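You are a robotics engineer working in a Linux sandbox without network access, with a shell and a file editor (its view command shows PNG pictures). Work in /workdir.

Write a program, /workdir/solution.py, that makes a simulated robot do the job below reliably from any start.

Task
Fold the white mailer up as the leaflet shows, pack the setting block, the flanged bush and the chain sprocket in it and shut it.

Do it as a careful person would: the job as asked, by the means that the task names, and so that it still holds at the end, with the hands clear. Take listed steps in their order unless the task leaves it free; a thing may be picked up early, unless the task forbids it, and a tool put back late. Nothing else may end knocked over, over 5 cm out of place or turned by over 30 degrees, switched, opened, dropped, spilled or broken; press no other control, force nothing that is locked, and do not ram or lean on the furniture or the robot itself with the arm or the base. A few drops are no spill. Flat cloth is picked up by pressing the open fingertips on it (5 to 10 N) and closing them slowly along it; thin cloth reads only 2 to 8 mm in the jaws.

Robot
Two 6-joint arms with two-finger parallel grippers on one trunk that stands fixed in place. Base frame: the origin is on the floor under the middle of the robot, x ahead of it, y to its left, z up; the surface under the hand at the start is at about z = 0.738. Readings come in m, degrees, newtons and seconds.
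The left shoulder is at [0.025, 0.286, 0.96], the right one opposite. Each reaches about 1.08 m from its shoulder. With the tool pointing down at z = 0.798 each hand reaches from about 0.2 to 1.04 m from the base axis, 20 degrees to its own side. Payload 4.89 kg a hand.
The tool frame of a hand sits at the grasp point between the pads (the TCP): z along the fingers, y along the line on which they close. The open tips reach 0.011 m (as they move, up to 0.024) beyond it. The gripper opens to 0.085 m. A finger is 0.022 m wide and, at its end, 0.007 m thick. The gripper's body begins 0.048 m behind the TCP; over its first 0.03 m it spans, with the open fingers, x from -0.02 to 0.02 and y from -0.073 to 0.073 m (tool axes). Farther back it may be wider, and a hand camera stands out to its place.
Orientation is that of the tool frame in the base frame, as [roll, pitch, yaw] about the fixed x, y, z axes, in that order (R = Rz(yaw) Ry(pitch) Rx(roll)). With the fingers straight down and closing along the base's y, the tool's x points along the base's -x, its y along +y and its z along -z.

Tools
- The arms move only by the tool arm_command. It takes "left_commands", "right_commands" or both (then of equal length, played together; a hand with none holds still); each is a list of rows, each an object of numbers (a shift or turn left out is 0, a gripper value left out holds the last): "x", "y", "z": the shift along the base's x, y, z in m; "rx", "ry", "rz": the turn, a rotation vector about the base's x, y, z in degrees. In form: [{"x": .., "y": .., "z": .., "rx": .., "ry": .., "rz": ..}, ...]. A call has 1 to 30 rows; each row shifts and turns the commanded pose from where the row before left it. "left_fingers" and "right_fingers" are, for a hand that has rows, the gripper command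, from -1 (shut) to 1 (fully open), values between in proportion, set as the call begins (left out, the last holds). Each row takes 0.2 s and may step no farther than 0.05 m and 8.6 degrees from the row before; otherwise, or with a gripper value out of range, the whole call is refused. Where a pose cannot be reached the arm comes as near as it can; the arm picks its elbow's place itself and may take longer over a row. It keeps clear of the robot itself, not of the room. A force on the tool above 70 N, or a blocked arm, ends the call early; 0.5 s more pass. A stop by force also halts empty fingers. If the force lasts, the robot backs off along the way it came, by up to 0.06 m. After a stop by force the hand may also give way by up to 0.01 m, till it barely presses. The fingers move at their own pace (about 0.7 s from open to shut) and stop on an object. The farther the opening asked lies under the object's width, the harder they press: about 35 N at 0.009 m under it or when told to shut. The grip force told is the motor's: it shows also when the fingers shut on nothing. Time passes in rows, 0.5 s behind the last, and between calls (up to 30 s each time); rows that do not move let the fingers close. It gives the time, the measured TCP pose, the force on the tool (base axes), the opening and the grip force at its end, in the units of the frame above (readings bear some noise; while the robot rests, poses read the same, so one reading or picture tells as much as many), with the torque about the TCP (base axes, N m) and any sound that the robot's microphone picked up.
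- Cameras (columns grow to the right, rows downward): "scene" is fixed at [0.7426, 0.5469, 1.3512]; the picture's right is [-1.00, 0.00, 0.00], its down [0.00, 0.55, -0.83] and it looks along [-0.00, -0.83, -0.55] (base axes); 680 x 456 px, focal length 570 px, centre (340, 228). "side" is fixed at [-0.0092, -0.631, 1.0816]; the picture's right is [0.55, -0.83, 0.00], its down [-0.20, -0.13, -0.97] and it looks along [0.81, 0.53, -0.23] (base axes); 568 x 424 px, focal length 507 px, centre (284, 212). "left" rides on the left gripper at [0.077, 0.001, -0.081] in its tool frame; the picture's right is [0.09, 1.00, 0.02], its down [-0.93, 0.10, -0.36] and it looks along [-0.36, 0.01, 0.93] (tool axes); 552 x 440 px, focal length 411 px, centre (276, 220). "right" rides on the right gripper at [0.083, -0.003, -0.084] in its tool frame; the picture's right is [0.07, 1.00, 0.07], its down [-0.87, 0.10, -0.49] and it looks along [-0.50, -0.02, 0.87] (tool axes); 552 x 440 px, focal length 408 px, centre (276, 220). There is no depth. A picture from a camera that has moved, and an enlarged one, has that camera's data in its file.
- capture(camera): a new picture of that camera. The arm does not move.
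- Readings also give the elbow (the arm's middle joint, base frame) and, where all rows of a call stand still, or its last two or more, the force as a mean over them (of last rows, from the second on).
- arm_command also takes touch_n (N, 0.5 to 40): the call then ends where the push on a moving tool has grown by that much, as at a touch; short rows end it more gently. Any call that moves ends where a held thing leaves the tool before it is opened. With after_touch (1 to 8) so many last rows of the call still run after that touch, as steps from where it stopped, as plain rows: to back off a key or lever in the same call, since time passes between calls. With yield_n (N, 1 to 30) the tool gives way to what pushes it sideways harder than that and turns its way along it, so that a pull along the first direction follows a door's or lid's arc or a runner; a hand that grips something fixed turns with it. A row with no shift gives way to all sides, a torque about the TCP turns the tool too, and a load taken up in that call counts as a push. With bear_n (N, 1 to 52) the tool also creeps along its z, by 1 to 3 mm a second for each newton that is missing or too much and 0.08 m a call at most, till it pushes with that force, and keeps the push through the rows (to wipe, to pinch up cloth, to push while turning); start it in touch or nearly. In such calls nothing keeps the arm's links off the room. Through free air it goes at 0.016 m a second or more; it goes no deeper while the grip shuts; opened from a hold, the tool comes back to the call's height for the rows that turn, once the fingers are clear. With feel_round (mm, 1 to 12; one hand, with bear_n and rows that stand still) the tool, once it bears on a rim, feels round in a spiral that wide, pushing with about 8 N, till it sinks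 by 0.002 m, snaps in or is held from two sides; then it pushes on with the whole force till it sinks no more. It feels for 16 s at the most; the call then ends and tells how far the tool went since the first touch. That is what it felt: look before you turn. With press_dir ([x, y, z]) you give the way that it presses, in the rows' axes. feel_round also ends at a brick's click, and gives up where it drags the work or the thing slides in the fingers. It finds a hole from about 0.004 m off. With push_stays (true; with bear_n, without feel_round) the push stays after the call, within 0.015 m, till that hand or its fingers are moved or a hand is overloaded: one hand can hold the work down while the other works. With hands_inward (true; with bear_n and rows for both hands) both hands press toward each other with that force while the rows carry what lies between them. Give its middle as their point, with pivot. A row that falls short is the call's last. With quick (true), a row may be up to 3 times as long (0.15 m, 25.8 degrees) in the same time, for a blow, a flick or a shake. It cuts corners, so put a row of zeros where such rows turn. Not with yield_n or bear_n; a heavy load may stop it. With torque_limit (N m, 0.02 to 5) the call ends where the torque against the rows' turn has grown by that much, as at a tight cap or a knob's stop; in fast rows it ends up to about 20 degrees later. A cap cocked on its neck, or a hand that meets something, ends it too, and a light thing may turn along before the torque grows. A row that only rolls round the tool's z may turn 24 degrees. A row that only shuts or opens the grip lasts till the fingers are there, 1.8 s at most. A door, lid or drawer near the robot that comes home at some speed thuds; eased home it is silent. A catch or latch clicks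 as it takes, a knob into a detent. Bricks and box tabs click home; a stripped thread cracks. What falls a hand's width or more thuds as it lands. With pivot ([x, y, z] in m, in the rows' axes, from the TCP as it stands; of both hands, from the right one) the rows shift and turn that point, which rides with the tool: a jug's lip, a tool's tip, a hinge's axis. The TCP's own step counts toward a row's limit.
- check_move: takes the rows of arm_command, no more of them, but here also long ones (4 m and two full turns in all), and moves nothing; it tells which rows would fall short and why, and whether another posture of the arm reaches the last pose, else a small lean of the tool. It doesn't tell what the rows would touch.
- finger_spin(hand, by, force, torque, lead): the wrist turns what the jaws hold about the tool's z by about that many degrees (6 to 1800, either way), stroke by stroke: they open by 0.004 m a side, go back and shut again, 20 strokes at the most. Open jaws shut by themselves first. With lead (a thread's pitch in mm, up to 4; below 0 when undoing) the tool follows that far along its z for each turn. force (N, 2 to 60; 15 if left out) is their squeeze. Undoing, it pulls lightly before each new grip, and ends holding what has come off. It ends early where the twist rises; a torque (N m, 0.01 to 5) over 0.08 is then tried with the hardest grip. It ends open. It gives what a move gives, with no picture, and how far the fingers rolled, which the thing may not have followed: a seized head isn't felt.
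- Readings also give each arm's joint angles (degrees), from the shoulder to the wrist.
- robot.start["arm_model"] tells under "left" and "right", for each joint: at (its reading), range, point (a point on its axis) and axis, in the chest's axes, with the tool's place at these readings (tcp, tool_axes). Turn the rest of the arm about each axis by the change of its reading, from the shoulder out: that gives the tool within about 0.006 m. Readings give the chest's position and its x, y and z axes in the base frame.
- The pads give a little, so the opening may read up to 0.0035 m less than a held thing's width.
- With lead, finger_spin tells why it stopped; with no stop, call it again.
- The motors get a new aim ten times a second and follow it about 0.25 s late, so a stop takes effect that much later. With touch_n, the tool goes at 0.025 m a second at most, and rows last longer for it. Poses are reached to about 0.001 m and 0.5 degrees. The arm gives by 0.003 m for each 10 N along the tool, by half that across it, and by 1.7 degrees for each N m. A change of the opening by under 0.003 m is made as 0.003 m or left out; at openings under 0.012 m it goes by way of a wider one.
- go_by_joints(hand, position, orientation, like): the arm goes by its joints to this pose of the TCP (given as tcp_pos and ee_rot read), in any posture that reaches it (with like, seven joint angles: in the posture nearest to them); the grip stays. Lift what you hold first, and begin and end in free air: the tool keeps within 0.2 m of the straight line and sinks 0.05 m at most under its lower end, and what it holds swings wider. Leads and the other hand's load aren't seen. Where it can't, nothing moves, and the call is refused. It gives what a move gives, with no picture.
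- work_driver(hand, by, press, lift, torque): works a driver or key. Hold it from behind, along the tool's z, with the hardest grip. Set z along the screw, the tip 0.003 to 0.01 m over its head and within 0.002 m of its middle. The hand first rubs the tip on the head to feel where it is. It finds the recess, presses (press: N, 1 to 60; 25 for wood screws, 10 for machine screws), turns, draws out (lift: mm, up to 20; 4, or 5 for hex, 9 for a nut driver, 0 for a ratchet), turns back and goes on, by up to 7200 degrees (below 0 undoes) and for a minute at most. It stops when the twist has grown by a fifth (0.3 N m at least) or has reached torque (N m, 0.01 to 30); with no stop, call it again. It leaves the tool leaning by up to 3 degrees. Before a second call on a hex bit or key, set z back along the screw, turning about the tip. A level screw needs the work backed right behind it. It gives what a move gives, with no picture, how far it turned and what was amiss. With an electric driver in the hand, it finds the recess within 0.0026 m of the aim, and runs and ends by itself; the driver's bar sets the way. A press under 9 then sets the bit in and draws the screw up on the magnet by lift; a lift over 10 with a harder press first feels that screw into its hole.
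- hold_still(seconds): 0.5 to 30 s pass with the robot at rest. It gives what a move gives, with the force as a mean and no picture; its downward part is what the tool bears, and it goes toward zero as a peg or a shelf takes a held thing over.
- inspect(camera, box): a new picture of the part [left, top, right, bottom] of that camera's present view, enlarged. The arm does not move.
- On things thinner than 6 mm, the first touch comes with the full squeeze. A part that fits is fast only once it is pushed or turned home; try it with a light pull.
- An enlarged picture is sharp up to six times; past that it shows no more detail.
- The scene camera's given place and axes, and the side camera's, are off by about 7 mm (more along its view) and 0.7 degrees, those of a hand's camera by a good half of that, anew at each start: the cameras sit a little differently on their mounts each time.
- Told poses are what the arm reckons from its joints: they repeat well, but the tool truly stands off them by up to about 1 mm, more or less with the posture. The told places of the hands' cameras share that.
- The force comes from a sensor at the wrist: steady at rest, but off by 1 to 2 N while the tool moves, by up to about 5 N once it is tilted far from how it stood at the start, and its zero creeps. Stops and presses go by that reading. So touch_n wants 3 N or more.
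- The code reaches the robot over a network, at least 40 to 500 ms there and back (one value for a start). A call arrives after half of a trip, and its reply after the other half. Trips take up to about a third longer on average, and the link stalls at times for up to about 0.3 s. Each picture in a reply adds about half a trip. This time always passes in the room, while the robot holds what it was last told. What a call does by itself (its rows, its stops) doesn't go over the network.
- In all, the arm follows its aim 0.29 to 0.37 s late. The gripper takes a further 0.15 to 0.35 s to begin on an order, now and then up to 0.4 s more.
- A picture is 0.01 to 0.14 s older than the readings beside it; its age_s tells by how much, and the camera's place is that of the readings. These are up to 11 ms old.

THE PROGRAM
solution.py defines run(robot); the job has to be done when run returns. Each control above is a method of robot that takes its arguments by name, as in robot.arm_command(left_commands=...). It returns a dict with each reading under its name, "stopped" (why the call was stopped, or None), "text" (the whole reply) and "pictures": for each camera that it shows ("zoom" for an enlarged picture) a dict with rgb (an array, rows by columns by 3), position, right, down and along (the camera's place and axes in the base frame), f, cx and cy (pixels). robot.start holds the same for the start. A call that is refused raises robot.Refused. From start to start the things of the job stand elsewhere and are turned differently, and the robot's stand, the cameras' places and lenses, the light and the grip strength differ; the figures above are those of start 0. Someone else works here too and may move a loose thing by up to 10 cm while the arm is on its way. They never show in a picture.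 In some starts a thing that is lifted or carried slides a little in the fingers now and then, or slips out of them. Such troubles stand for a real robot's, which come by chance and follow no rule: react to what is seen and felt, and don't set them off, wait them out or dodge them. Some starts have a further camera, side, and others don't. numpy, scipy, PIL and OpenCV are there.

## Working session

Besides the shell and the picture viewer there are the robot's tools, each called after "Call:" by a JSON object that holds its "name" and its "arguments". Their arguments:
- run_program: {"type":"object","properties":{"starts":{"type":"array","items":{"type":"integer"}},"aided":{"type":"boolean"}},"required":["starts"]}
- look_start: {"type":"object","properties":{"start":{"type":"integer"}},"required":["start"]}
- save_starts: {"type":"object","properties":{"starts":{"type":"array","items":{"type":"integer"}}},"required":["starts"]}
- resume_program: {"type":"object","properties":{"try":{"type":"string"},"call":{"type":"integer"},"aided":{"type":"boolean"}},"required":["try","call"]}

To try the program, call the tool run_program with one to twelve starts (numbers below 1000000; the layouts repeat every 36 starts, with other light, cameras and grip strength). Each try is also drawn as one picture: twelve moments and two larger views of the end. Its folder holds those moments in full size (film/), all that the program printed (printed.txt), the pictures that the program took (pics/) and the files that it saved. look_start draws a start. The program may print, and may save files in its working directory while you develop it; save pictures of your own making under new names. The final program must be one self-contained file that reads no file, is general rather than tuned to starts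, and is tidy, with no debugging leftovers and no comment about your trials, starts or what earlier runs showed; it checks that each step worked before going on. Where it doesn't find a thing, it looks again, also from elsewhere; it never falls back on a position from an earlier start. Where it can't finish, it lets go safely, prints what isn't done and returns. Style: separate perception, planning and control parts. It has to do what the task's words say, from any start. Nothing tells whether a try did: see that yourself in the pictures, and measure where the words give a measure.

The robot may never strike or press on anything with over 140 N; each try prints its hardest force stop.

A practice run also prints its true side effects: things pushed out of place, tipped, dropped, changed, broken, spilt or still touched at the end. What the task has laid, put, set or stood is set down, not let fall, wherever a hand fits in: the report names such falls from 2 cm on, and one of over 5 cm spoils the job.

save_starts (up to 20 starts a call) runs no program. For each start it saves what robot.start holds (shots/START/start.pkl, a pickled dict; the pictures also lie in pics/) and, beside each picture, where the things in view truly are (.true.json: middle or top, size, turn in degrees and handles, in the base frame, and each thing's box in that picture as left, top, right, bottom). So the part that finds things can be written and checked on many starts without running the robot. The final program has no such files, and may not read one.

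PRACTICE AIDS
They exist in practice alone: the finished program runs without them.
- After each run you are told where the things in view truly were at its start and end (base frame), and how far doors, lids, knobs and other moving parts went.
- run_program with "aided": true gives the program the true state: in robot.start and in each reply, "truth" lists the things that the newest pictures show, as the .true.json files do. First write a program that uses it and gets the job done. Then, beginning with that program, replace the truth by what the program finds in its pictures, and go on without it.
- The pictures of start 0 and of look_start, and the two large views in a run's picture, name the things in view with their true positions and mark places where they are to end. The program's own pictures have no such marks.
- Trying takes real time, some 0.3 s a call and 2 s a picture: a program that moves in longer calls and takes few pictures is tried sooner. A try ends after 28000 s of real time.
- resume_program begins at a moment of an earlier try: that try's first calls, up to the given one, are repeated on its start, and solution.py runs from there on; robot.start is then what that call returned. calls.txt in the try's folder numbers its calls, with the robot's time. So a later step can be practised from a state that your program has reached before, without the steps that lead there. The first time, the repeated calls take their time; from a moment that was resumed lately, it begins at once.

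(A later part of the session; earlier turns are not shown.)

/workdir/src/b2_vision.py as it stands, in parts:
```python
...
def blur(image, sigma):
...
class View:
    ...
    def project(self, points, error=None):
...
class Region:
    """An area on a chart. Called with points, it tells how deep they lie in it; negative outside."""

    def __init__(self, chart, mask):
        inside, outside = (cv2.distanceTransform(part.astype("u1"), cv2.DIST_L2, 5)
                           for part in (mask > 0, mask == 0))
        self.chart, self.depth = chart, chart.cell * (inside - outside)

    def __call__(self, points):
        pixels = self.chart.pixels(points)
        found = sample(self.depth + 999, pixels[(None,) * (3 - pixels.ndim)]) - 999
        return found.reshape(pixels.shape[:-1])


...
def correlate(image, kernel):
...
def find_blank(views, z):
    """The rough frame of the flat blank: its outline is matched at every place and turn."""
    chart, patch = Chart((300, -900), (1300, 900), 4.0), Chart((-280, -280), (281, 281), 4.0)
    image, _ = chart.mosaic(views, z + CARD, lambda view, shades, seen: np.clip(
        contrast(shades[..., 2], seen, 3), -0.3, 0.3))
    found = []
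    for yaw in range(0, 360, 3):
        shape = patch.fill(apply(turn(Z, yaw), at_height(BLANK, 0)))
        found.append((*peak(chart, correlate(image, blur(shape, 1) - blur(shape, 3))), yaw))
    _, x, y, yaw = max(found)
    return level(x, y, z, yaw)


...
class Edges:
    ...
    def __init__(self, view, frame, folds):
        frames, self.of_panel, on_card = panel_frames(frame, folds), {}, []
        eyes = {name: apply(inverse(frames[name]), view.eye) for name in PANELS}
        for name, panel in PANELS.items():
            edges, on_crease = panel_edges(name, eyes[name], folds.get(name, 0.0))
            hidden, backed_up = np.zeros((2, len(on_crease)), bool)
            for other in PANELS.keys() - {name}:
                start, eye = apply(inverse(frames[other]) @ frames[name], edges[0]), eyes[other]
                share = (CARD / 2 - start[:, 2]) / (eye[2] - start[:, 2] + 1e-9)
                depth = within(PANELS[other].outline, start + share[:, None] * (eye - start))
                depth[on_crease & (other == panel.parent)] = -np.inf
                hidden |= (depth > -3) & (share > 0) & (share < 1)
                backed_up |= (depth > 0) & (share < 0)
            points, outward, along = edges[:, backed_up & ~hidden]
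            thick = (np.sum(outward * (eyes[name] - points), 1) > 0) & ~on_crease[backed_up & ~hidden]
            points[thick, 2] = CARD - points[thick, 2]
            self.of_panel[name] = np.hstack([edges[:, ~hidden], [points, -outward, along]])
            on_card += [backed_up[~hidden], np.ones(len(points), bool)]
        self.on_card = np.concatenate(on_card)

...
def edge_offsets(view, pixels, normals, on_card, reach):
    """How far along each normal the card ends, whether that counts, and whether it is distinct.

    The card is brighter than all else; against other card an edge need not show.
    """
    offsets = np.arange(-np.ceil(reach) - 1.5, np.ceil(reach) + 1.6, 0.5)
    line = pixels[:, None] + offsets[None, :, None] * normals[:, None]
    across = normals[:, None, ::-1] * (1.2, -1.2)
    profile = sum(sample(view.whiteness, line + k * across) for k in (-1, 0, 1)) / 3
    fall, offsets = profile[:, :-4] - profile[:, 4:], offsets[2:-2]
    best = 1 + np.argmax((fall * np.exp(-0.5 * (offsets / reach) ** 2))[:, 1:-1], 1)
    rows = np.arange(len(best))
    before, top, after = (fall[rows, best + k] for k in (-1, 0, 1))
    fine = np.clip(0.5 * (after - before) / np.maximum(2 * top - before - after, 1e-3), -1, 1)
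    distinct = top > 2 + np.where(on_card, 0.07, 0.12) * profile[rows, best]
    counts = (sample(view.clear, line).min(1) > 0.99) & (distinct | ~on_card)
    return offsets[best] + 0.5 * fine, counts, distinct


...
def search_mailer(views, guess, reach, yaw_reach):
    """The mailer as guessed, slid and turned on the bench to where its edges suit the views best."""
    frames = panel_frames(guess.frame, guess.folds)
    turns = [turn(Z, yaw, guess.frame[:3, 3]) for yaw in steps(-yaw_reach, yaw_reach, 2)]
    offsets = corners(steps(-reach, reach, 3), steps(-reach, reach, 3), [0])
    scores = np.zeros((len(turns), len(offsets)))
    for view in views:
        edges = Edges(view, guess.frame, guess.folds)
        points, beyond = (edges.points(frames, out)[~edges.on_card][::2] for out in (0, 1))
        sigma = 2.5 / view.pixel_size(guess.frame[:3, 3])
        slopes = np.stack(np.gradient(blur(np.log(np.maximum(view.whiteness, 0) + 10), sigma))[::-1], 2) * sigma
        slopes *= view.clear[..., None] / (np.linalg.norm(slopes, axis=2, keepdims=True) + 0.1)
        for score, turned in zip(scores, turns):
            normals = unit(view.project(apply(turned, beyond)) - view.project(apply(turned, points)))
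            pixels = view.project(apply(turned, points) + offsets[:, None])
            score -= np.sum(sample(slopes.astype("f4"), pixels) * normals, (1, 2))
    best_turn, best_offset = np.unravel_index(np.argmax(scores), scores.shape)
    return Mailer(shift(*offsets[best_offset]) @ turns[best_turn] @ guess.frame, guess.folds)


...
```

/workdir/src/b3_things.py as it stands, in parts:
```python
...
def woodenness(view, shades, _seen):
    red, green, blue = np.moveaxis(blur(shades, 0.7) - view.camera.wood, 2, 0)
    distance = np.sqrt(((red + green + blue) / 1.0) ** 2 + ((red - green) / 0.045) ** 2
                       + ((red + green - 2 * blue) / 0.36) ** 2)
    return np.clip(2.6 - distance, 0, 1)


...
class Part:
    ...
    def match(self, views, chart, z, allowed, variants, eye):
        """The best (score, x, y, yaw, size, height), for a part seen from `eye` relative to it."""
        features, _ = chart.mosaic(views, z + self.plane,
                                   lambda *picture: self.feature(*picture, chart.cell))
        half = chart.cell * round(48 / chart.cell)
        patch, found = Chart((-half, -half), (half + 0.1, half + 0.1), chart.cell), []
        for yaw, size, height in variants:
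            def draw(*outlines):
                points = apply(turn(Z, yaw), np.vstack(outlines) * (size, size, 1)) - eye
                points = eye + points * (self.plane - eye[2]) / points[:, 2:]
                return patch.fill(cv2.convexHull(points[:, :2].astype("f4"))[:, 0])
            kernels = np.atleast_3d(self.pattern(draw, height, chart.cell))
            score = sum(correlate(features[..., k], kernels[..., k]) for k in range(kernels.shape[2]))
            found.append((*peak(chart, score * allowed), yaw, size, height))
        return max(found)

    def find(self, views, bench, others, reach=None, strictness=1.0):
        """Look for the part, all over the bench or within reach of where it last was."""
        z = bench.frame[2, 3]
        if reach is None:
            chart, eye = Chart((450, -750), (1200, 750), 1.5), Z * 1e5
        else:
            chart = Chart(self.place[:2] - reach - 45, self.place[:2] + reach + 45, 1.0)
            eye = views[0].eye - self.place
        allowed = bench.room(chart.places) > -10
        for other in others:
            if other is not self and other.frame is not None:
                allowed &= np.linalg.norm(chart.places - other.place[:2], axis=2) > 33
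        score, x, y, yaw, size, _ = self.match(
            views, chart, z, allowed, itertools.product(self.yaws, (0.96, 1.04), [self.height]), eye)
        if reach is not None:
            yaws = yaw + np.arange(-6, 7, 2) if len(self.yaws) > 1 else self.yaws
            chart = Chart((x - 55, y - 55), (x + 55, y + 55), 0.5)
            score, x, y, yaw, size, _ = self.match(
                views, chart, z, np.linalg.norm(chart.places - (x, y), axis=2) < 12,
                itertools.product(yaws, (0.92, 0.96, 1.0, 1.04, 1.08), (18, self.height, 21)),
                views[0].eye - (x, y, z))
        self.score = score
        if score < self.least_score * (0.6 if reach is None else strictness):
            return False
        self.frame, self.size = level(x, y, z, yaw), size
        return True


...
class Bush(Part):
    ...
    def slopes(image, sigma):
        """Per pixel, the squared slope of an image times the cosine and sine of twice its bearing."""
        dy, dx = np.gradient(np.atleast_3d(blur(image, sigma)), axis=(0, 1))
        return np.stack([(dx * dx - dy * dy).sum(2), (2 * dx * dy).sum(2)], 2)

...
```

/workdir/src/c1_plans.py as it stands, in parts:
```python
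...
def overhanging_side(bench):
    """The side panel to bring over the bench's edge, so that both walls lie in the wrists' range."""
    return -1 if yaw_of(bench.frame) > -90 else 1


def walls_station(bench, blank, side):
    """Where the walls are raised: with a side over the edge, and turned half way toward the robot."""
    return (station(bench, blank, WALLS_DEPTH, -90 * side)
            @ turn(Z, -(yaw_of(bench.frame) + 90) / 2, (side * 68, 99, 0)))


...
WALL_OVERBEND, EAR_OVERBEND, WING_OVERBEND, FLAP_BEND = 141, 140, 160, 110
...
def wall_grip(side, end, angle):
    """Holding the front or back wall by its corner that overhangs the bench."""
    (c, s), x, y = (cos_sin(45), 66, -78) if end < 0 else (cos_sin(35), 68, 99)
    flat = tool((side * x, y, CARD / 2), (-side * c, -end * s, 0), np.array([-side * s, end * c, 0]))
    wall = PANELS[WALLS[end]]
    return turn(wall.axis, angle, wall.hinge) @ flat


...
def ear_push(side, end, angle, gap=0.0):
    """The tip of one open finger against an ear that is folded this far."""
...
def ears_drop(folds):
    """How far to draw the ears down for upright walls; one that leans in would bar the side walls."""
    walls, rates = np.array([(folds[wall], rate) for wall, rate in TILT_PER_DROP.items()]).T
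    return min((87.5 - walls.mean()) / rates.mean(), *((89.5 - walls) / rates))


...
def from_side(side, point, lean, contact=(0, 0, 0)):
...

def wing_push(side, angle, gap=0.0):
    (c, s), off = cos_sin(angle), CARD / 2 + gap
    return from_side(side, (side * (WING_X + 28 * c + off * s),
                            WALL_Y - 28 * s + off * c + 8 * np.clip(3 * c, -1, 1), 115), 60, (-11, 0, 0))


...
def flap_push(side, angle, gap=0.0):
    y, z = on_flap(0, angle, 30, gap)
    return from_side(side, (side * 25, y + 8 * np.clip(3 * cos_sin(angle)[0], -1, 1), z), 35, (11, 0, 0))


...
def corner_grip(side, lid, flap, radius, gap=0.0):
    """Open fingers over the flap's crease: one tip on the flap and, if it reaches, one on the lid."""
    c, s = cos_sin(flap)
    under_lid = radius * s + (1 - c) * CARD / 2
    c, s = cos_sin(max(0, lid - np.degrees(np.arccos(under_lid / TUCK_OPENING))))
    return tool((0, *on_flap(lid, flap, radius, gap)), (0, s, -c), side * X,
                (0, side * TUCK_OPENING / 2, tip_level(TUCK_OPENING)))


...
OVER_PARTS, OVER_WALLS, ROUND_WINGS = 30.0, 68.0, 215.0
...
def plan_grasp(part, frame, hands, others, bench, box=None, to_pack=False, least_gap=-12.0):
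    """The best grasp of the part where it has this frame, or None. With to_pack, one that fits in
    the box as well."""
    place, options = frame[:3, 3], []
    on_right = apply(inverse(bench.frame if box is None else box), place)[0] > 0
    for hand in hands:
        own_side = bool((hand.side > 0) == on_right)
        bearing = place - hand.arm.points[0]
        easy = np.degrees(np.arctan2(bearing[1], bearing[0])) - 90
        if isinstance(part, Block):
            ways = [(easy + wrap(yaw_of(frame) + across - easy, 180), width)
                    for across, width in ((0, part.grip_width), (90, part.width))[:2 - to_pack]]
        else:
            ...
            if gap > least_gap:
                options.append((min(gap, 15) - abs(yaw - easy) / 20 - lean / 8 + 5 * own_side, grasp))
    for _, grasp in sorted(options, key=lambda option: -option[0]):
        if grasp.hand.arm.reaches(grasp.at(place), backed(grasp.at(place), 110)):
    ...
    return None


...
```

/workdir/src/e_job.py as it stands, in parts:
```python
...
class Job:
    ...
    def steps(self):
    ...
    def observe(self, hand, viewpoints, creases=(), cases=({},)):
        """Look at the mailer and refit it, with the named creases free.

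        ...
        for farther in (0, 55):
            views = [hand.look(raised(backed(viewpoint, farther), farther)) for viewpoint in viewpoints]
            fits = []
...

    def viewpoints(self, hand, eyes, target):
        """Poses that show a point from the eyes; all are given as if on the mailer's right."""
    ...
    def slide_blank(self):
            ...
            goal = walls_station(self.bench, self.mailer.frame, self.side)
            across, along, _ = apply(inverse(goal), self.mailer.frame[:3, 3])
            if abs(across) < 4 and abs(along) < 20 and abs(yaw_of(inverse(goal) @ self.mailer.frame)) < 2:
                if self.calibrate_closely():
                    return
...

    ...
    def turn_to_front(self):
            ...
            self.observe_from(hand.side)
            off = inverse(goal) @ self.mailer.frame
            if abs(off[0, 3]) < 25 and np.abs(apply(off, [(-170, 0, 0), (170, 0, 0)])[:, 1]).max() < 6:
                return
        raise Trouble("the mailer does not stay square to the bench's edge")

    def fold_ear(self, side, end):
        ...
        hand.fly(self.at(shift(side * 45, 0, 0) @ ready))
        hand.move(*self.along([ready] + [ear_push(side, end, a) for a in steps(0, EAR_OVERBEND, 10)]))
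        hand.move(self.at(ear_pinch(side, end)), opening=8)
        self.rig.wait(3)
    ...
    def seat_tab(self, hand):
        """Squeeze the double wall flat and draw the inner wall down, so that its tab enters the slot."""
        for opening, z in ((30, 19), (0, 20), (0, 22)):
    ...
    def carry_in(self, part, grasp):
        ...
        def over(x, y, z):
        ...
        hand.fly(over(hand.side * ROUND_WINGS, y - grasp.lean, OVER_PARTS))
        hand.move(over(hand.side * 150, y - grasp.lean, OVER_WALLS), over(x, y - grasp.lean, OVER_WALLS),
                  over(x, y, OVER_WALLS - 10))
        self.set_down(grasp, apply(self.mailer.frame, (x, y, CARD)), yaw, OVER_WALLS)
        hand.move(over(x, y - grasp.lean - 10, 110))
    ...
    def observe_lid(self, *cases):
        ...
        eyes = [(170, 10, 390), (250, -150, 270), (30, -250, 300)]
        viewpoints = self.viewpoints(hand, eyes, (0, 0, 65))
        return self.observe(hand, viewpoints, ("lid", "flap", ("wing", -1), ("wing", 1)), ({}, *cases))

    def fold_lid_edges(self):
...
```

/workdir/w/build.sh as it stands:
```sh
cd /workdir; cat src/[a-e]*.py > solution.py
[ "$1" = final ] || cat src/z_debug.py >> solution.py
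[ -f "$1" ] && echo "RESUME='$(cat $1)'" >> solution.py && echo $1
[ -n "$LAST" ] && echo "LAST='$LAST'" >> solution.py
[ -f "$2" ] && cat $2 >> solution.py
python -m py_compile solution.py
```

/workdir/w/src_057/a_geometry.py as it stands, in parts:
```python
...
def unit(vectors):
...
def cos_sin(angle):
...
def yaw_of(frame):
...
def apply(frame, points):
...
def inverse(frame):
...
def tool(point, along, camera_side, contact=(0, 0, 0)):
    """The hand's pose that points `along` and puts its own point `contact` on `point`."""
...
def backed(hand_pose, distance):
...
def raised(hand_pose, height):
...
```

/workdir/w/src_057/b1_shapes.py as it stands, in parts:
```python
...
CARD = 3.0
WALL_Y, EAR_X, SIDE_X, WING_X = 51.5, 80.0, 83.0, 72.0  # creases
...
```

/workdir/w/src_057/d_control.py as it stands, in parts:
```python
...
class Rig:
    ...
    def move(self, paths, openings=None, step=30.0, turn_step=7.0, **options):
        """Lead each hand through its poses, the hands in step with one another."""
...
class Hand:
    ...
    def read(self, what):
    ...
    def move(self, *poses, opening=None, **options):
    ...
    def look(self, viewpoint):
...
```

```bash
cd /workdir && cat > w/sub.py <<'EOF'
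def sub(p,*pairs):
    p='/workdir/src/'+p; s=open(p).read()
    for a,b in pairs:
        assert s.count(a)==1,(p,a,s.count(a)); s=s.replace(a,b)
    open(p,'w').write(s)
EOF
python - <<'EOF'
exec(open('w/sub.py').read())
sub('b2_vision.py',
('"""An area on a chart. Called with points, it tells how deep they lie in it; negative outside."""','"""An area on a chart. Called with points, it tells how deep in it they lie."""'),
("""            points, outward, along = edges[:, backed_up & ~hidden]
            thick = (np.sum(outward * (eyes[name] - points), 1) > 0) & ~on_crease[backed_up & ~hidden]
""","""            twofold = backed_up & ~hidden
            points, outward, along = edges[:, twofold]
            thick = (np.sum(outward * (eyes[name] - points), 1) > 0) & ~on_crease[twofold]
"""),
("""        found = []
        for view, edges, here, ahead, out in zip(views, rims, draw(values, rims),
                                                 draw(values, rims, ahead=1), draw(values, rims, out=1)):
""","""        drawn = draw(values, rims), draw(values, rims, ahead=1), draw(values, rims, out=1)
        found = []
        for view, edges, here, ahead, out in zip(views, rims, *drawn):
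"""),
('"""The mailer as guessed, slid and turned on the bench to where its edges suit the views best."""','"""The mailer as guessed, slid and turned to where its edges suit the views best."""'),
("""        slopes = np.stack(np.gradient(blur(np.log(np.maximum(view.whiteness, 0) + 10), sigma))[::-1], 2) * sigma
""","""        image = blur(np.log(np.maximum(view.whiteness, 0) + 10), sigma)
        slopes = np.stack(np.gradient(image)[::-1], 2) * sigma
"""),
("""            normals = unit(view.project(apply(turned, beyond)) - view.project(apply(turned, points)))
            pixels = view.project(apply(turned, points) + offsets[:, None])
""","""            rim = apply(turned, points)
            normals = unit(view.project(apply(turned, beyond)) - view.project(rim))
            pixels = view.project(rim + offsets[:, None])
"""),
("The card is brighter than all else;","The card is whiter than what lies behind it;"))
sub('b3_things.py',
("""            score = sum(correlate(features[..., k], kernels[..., k]) for k in range(kernels.shape[2]))
""","""            score = sum(correlate(features[..., k], kernels[..., k])
                        for k in range(kernels.shape[2]))
"""),
("""        score, x, y, yaw, size, _ = self.match(
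            views, chart, z, allowed, itertools.product(self.yaws, (0.96, 1.04), [self.height]), eye)
""","""        variants = itertools.product(self.yaws, (0.96, 1.04), [self.height])
        score, x, y, yaw, size, _ = self.match(views, chart, z, allowed, variants, eye)
"""),
("Per pixel, the squared slope of an image times the cosine and sine of twice its bearing.","Per pixel, the squared slope times the cosine and sine of twice its bearing."),
("np.sqrt(((red + green + blue) / 1.0) ** 2 + ","np.sqrt((red + green + blue) ** 2 + "))
sub('c1_plans.py',
("The side panel to bring over the bench's edge, so that both walls lie in the wrists' range.","The side to bring over the bench's edge, so that both walls lie in the wrists' range."),
("Where the walls are raised: with a side over the edge, and turned half way toward the robot.","Where the walls are raised: a side over the edge, turned half way toward the robot."),
("""    flat = tool((side * x, y, CARD / 2), (-side * c, -end * s, 0), np.array([-side * s, end * c, 0]))
""","""    flat = tool((side * x, y, CARD / 2), (-side * c, -end * s, 0), end * c * Y - side * s * X)
"""),
("How far to draw the ears down for upright walls; one that leans in would bar the side walls.","How far to draw the ears down for upright walls; none may lean in on the side walls."),
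("""    return from_side(side, (side * (WING_X + 28 * c + off * s),
                            WALL_Y - 28 * s + off * c + 8 * np.clip(3 * c, -1, 1), 115), 60, (-11, 0, 0))
""","""    x, y = WING_X + 28 * c + off * s, WALL_Y - 28 * s + off * c
    return from_side(side, (side * x, y + tips_offset(angle), 115), 60, (-11, 0, 0))
"""),
("def wing_push(","""def tips_offset(angle):
    \"\"\"From the side of the shut fingertips that touches a panel at this angle to their middle.\"\"\"
    return 8 * np.clip(3 * cos_sin(angle)[0], -1, 1)


def wing_push("""),
("y + 8 * np.clip(3 * cos_sin(angle)[0], -1, 1), z)","y + tips_offset(angle), z)"),
("Open fingers over the flap's crease: one tip on the flap and, if it reaches, one on the lid.","Open fingers over the flap's crease: a tip on the flap and, if it reaches, one on the lid."),
("""                options.append((min(gap, 15) - abs(yaw - easy) / 20 - lean / 8 + 5 * own_side, grasp))
""","""                merit = min(gap, 15) - abs(yaw - easy) / 20 - lean / 8 + 5 * own_side
                options.append((merit, grasp))
"""))
sub('e_job.py',
("[hand.look(raised(backed(viewpoint, farther), farther)) for viewpoint in viewpoints]","[hand.look(raised(backed(place, farther), farther)) for place in viewpoints]"),
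("""            across, along, _ = apply(inverse(goal), self.mailer.frame[:3, 3])
            if abs(across) < 4 and abs(along) < 20 and abs(yaw_of(inverse(goal) @ self.mailer.frame)) < 2:
""","""            off = inverse(goal) @ self.mailer.frame
            if abs(off[0, 3]) < 4 and abs(off[1, 3]) < 20 and abs(yaw_of(off)) < 2:
"""),
("""            if abs(off[0, 3]) < 25 and np.abs(apply(off, [(-170, 0, 0), (170, 0, 0)])[:, 1]).max() < 6:
""","""            ends = apply(off, [(-170, 0, 0), (170, 0, 0)])
            if abs(off[0, 3]) < 25 and np.abs(ends[:, 1]).max() < 6:
"""),
("""        hand.move(*self.along([ready] + [ear_push(side, end, a) for a in steps(0, EAR_OVERBEND, 10)]))
""","""        path = [ready] + [ear_push(side, end, angle) for angle in steps(0, EAR_OVERBEND, 10)]
        hand.move(*self.along(path))
"""),
("Squeeze the double wall flat and draw the inner wall down, so that its tab enters the slot.","Squeeze the double wall flat and draw it down, so that its tab enters the slot."),
("""        hand.move(over(hand.side * 150, y - grasp.lean, OVER_WALLS), over(x, y - grasp.lean, OVER_WALLS),
                  over(x, y, OVER_WALLS - 10))
""","""        hand.move(over(hand.side * 150, y - grasp.lean, OVER_WALLS),
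                  over(x, y - grasp.lean, OVER_WALLS), over(x, y, OVER_WALLS - 10))
"""),
("""        viewpoints = self.viewpoints(hand, eyes, (0, 0, 65))
        return self.observe(hand, viewpoints, ("lid", "flap", ("wing", -1), ("wing", 1)), ({}, *cases))
""","""        creases = ("lid", "flap", ("wing", -1), ("wing", 1))
        return self.observe(hand, self.viewpoints(hand, eyes, (0, 0, 65)), creases, ({}, *cases))
"""))
EOF
grep -n '.\{101,\}' src/[a-e]*.py; python w/t8.py | tail -3; python w/t5.py 058_start37 81 82 83; python - <<'EOF'
import cv2,glob
f=sorted(glob.glob('runs/058_start47/film/*'))[0]; im=cv2.imread(f); print(f,im.shape); h,w=im.shape[:2]
cv2.imwrite('w/a.png',cv2.resize(im[0:int(h*.7),int(w*.54):],None,fx=2.6,fy=2.6,interpolation=cv2.INTER_CUBIC))
EOF
```

```text
0 630 -15 1 0
0 580 15 -1 0
0 630 -1 1 0
[] [-0.28 -0.34] 268.21459659435436 0.89 [-3, 0, 1, 0] 0.4
runs/058_start47/film/00_0s.png (400, 640, 3)
```

View /workdir/w/a.png

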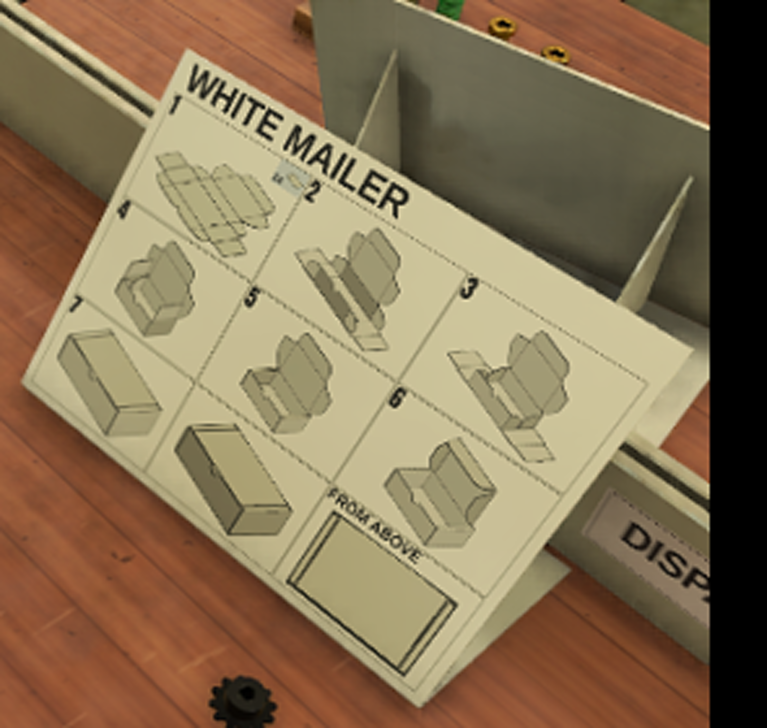

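```bash
cd /workdir && rm -rf w/src_059; cp -r src w/src_059; sh w/build.sh -
```

```text
(no output)
```

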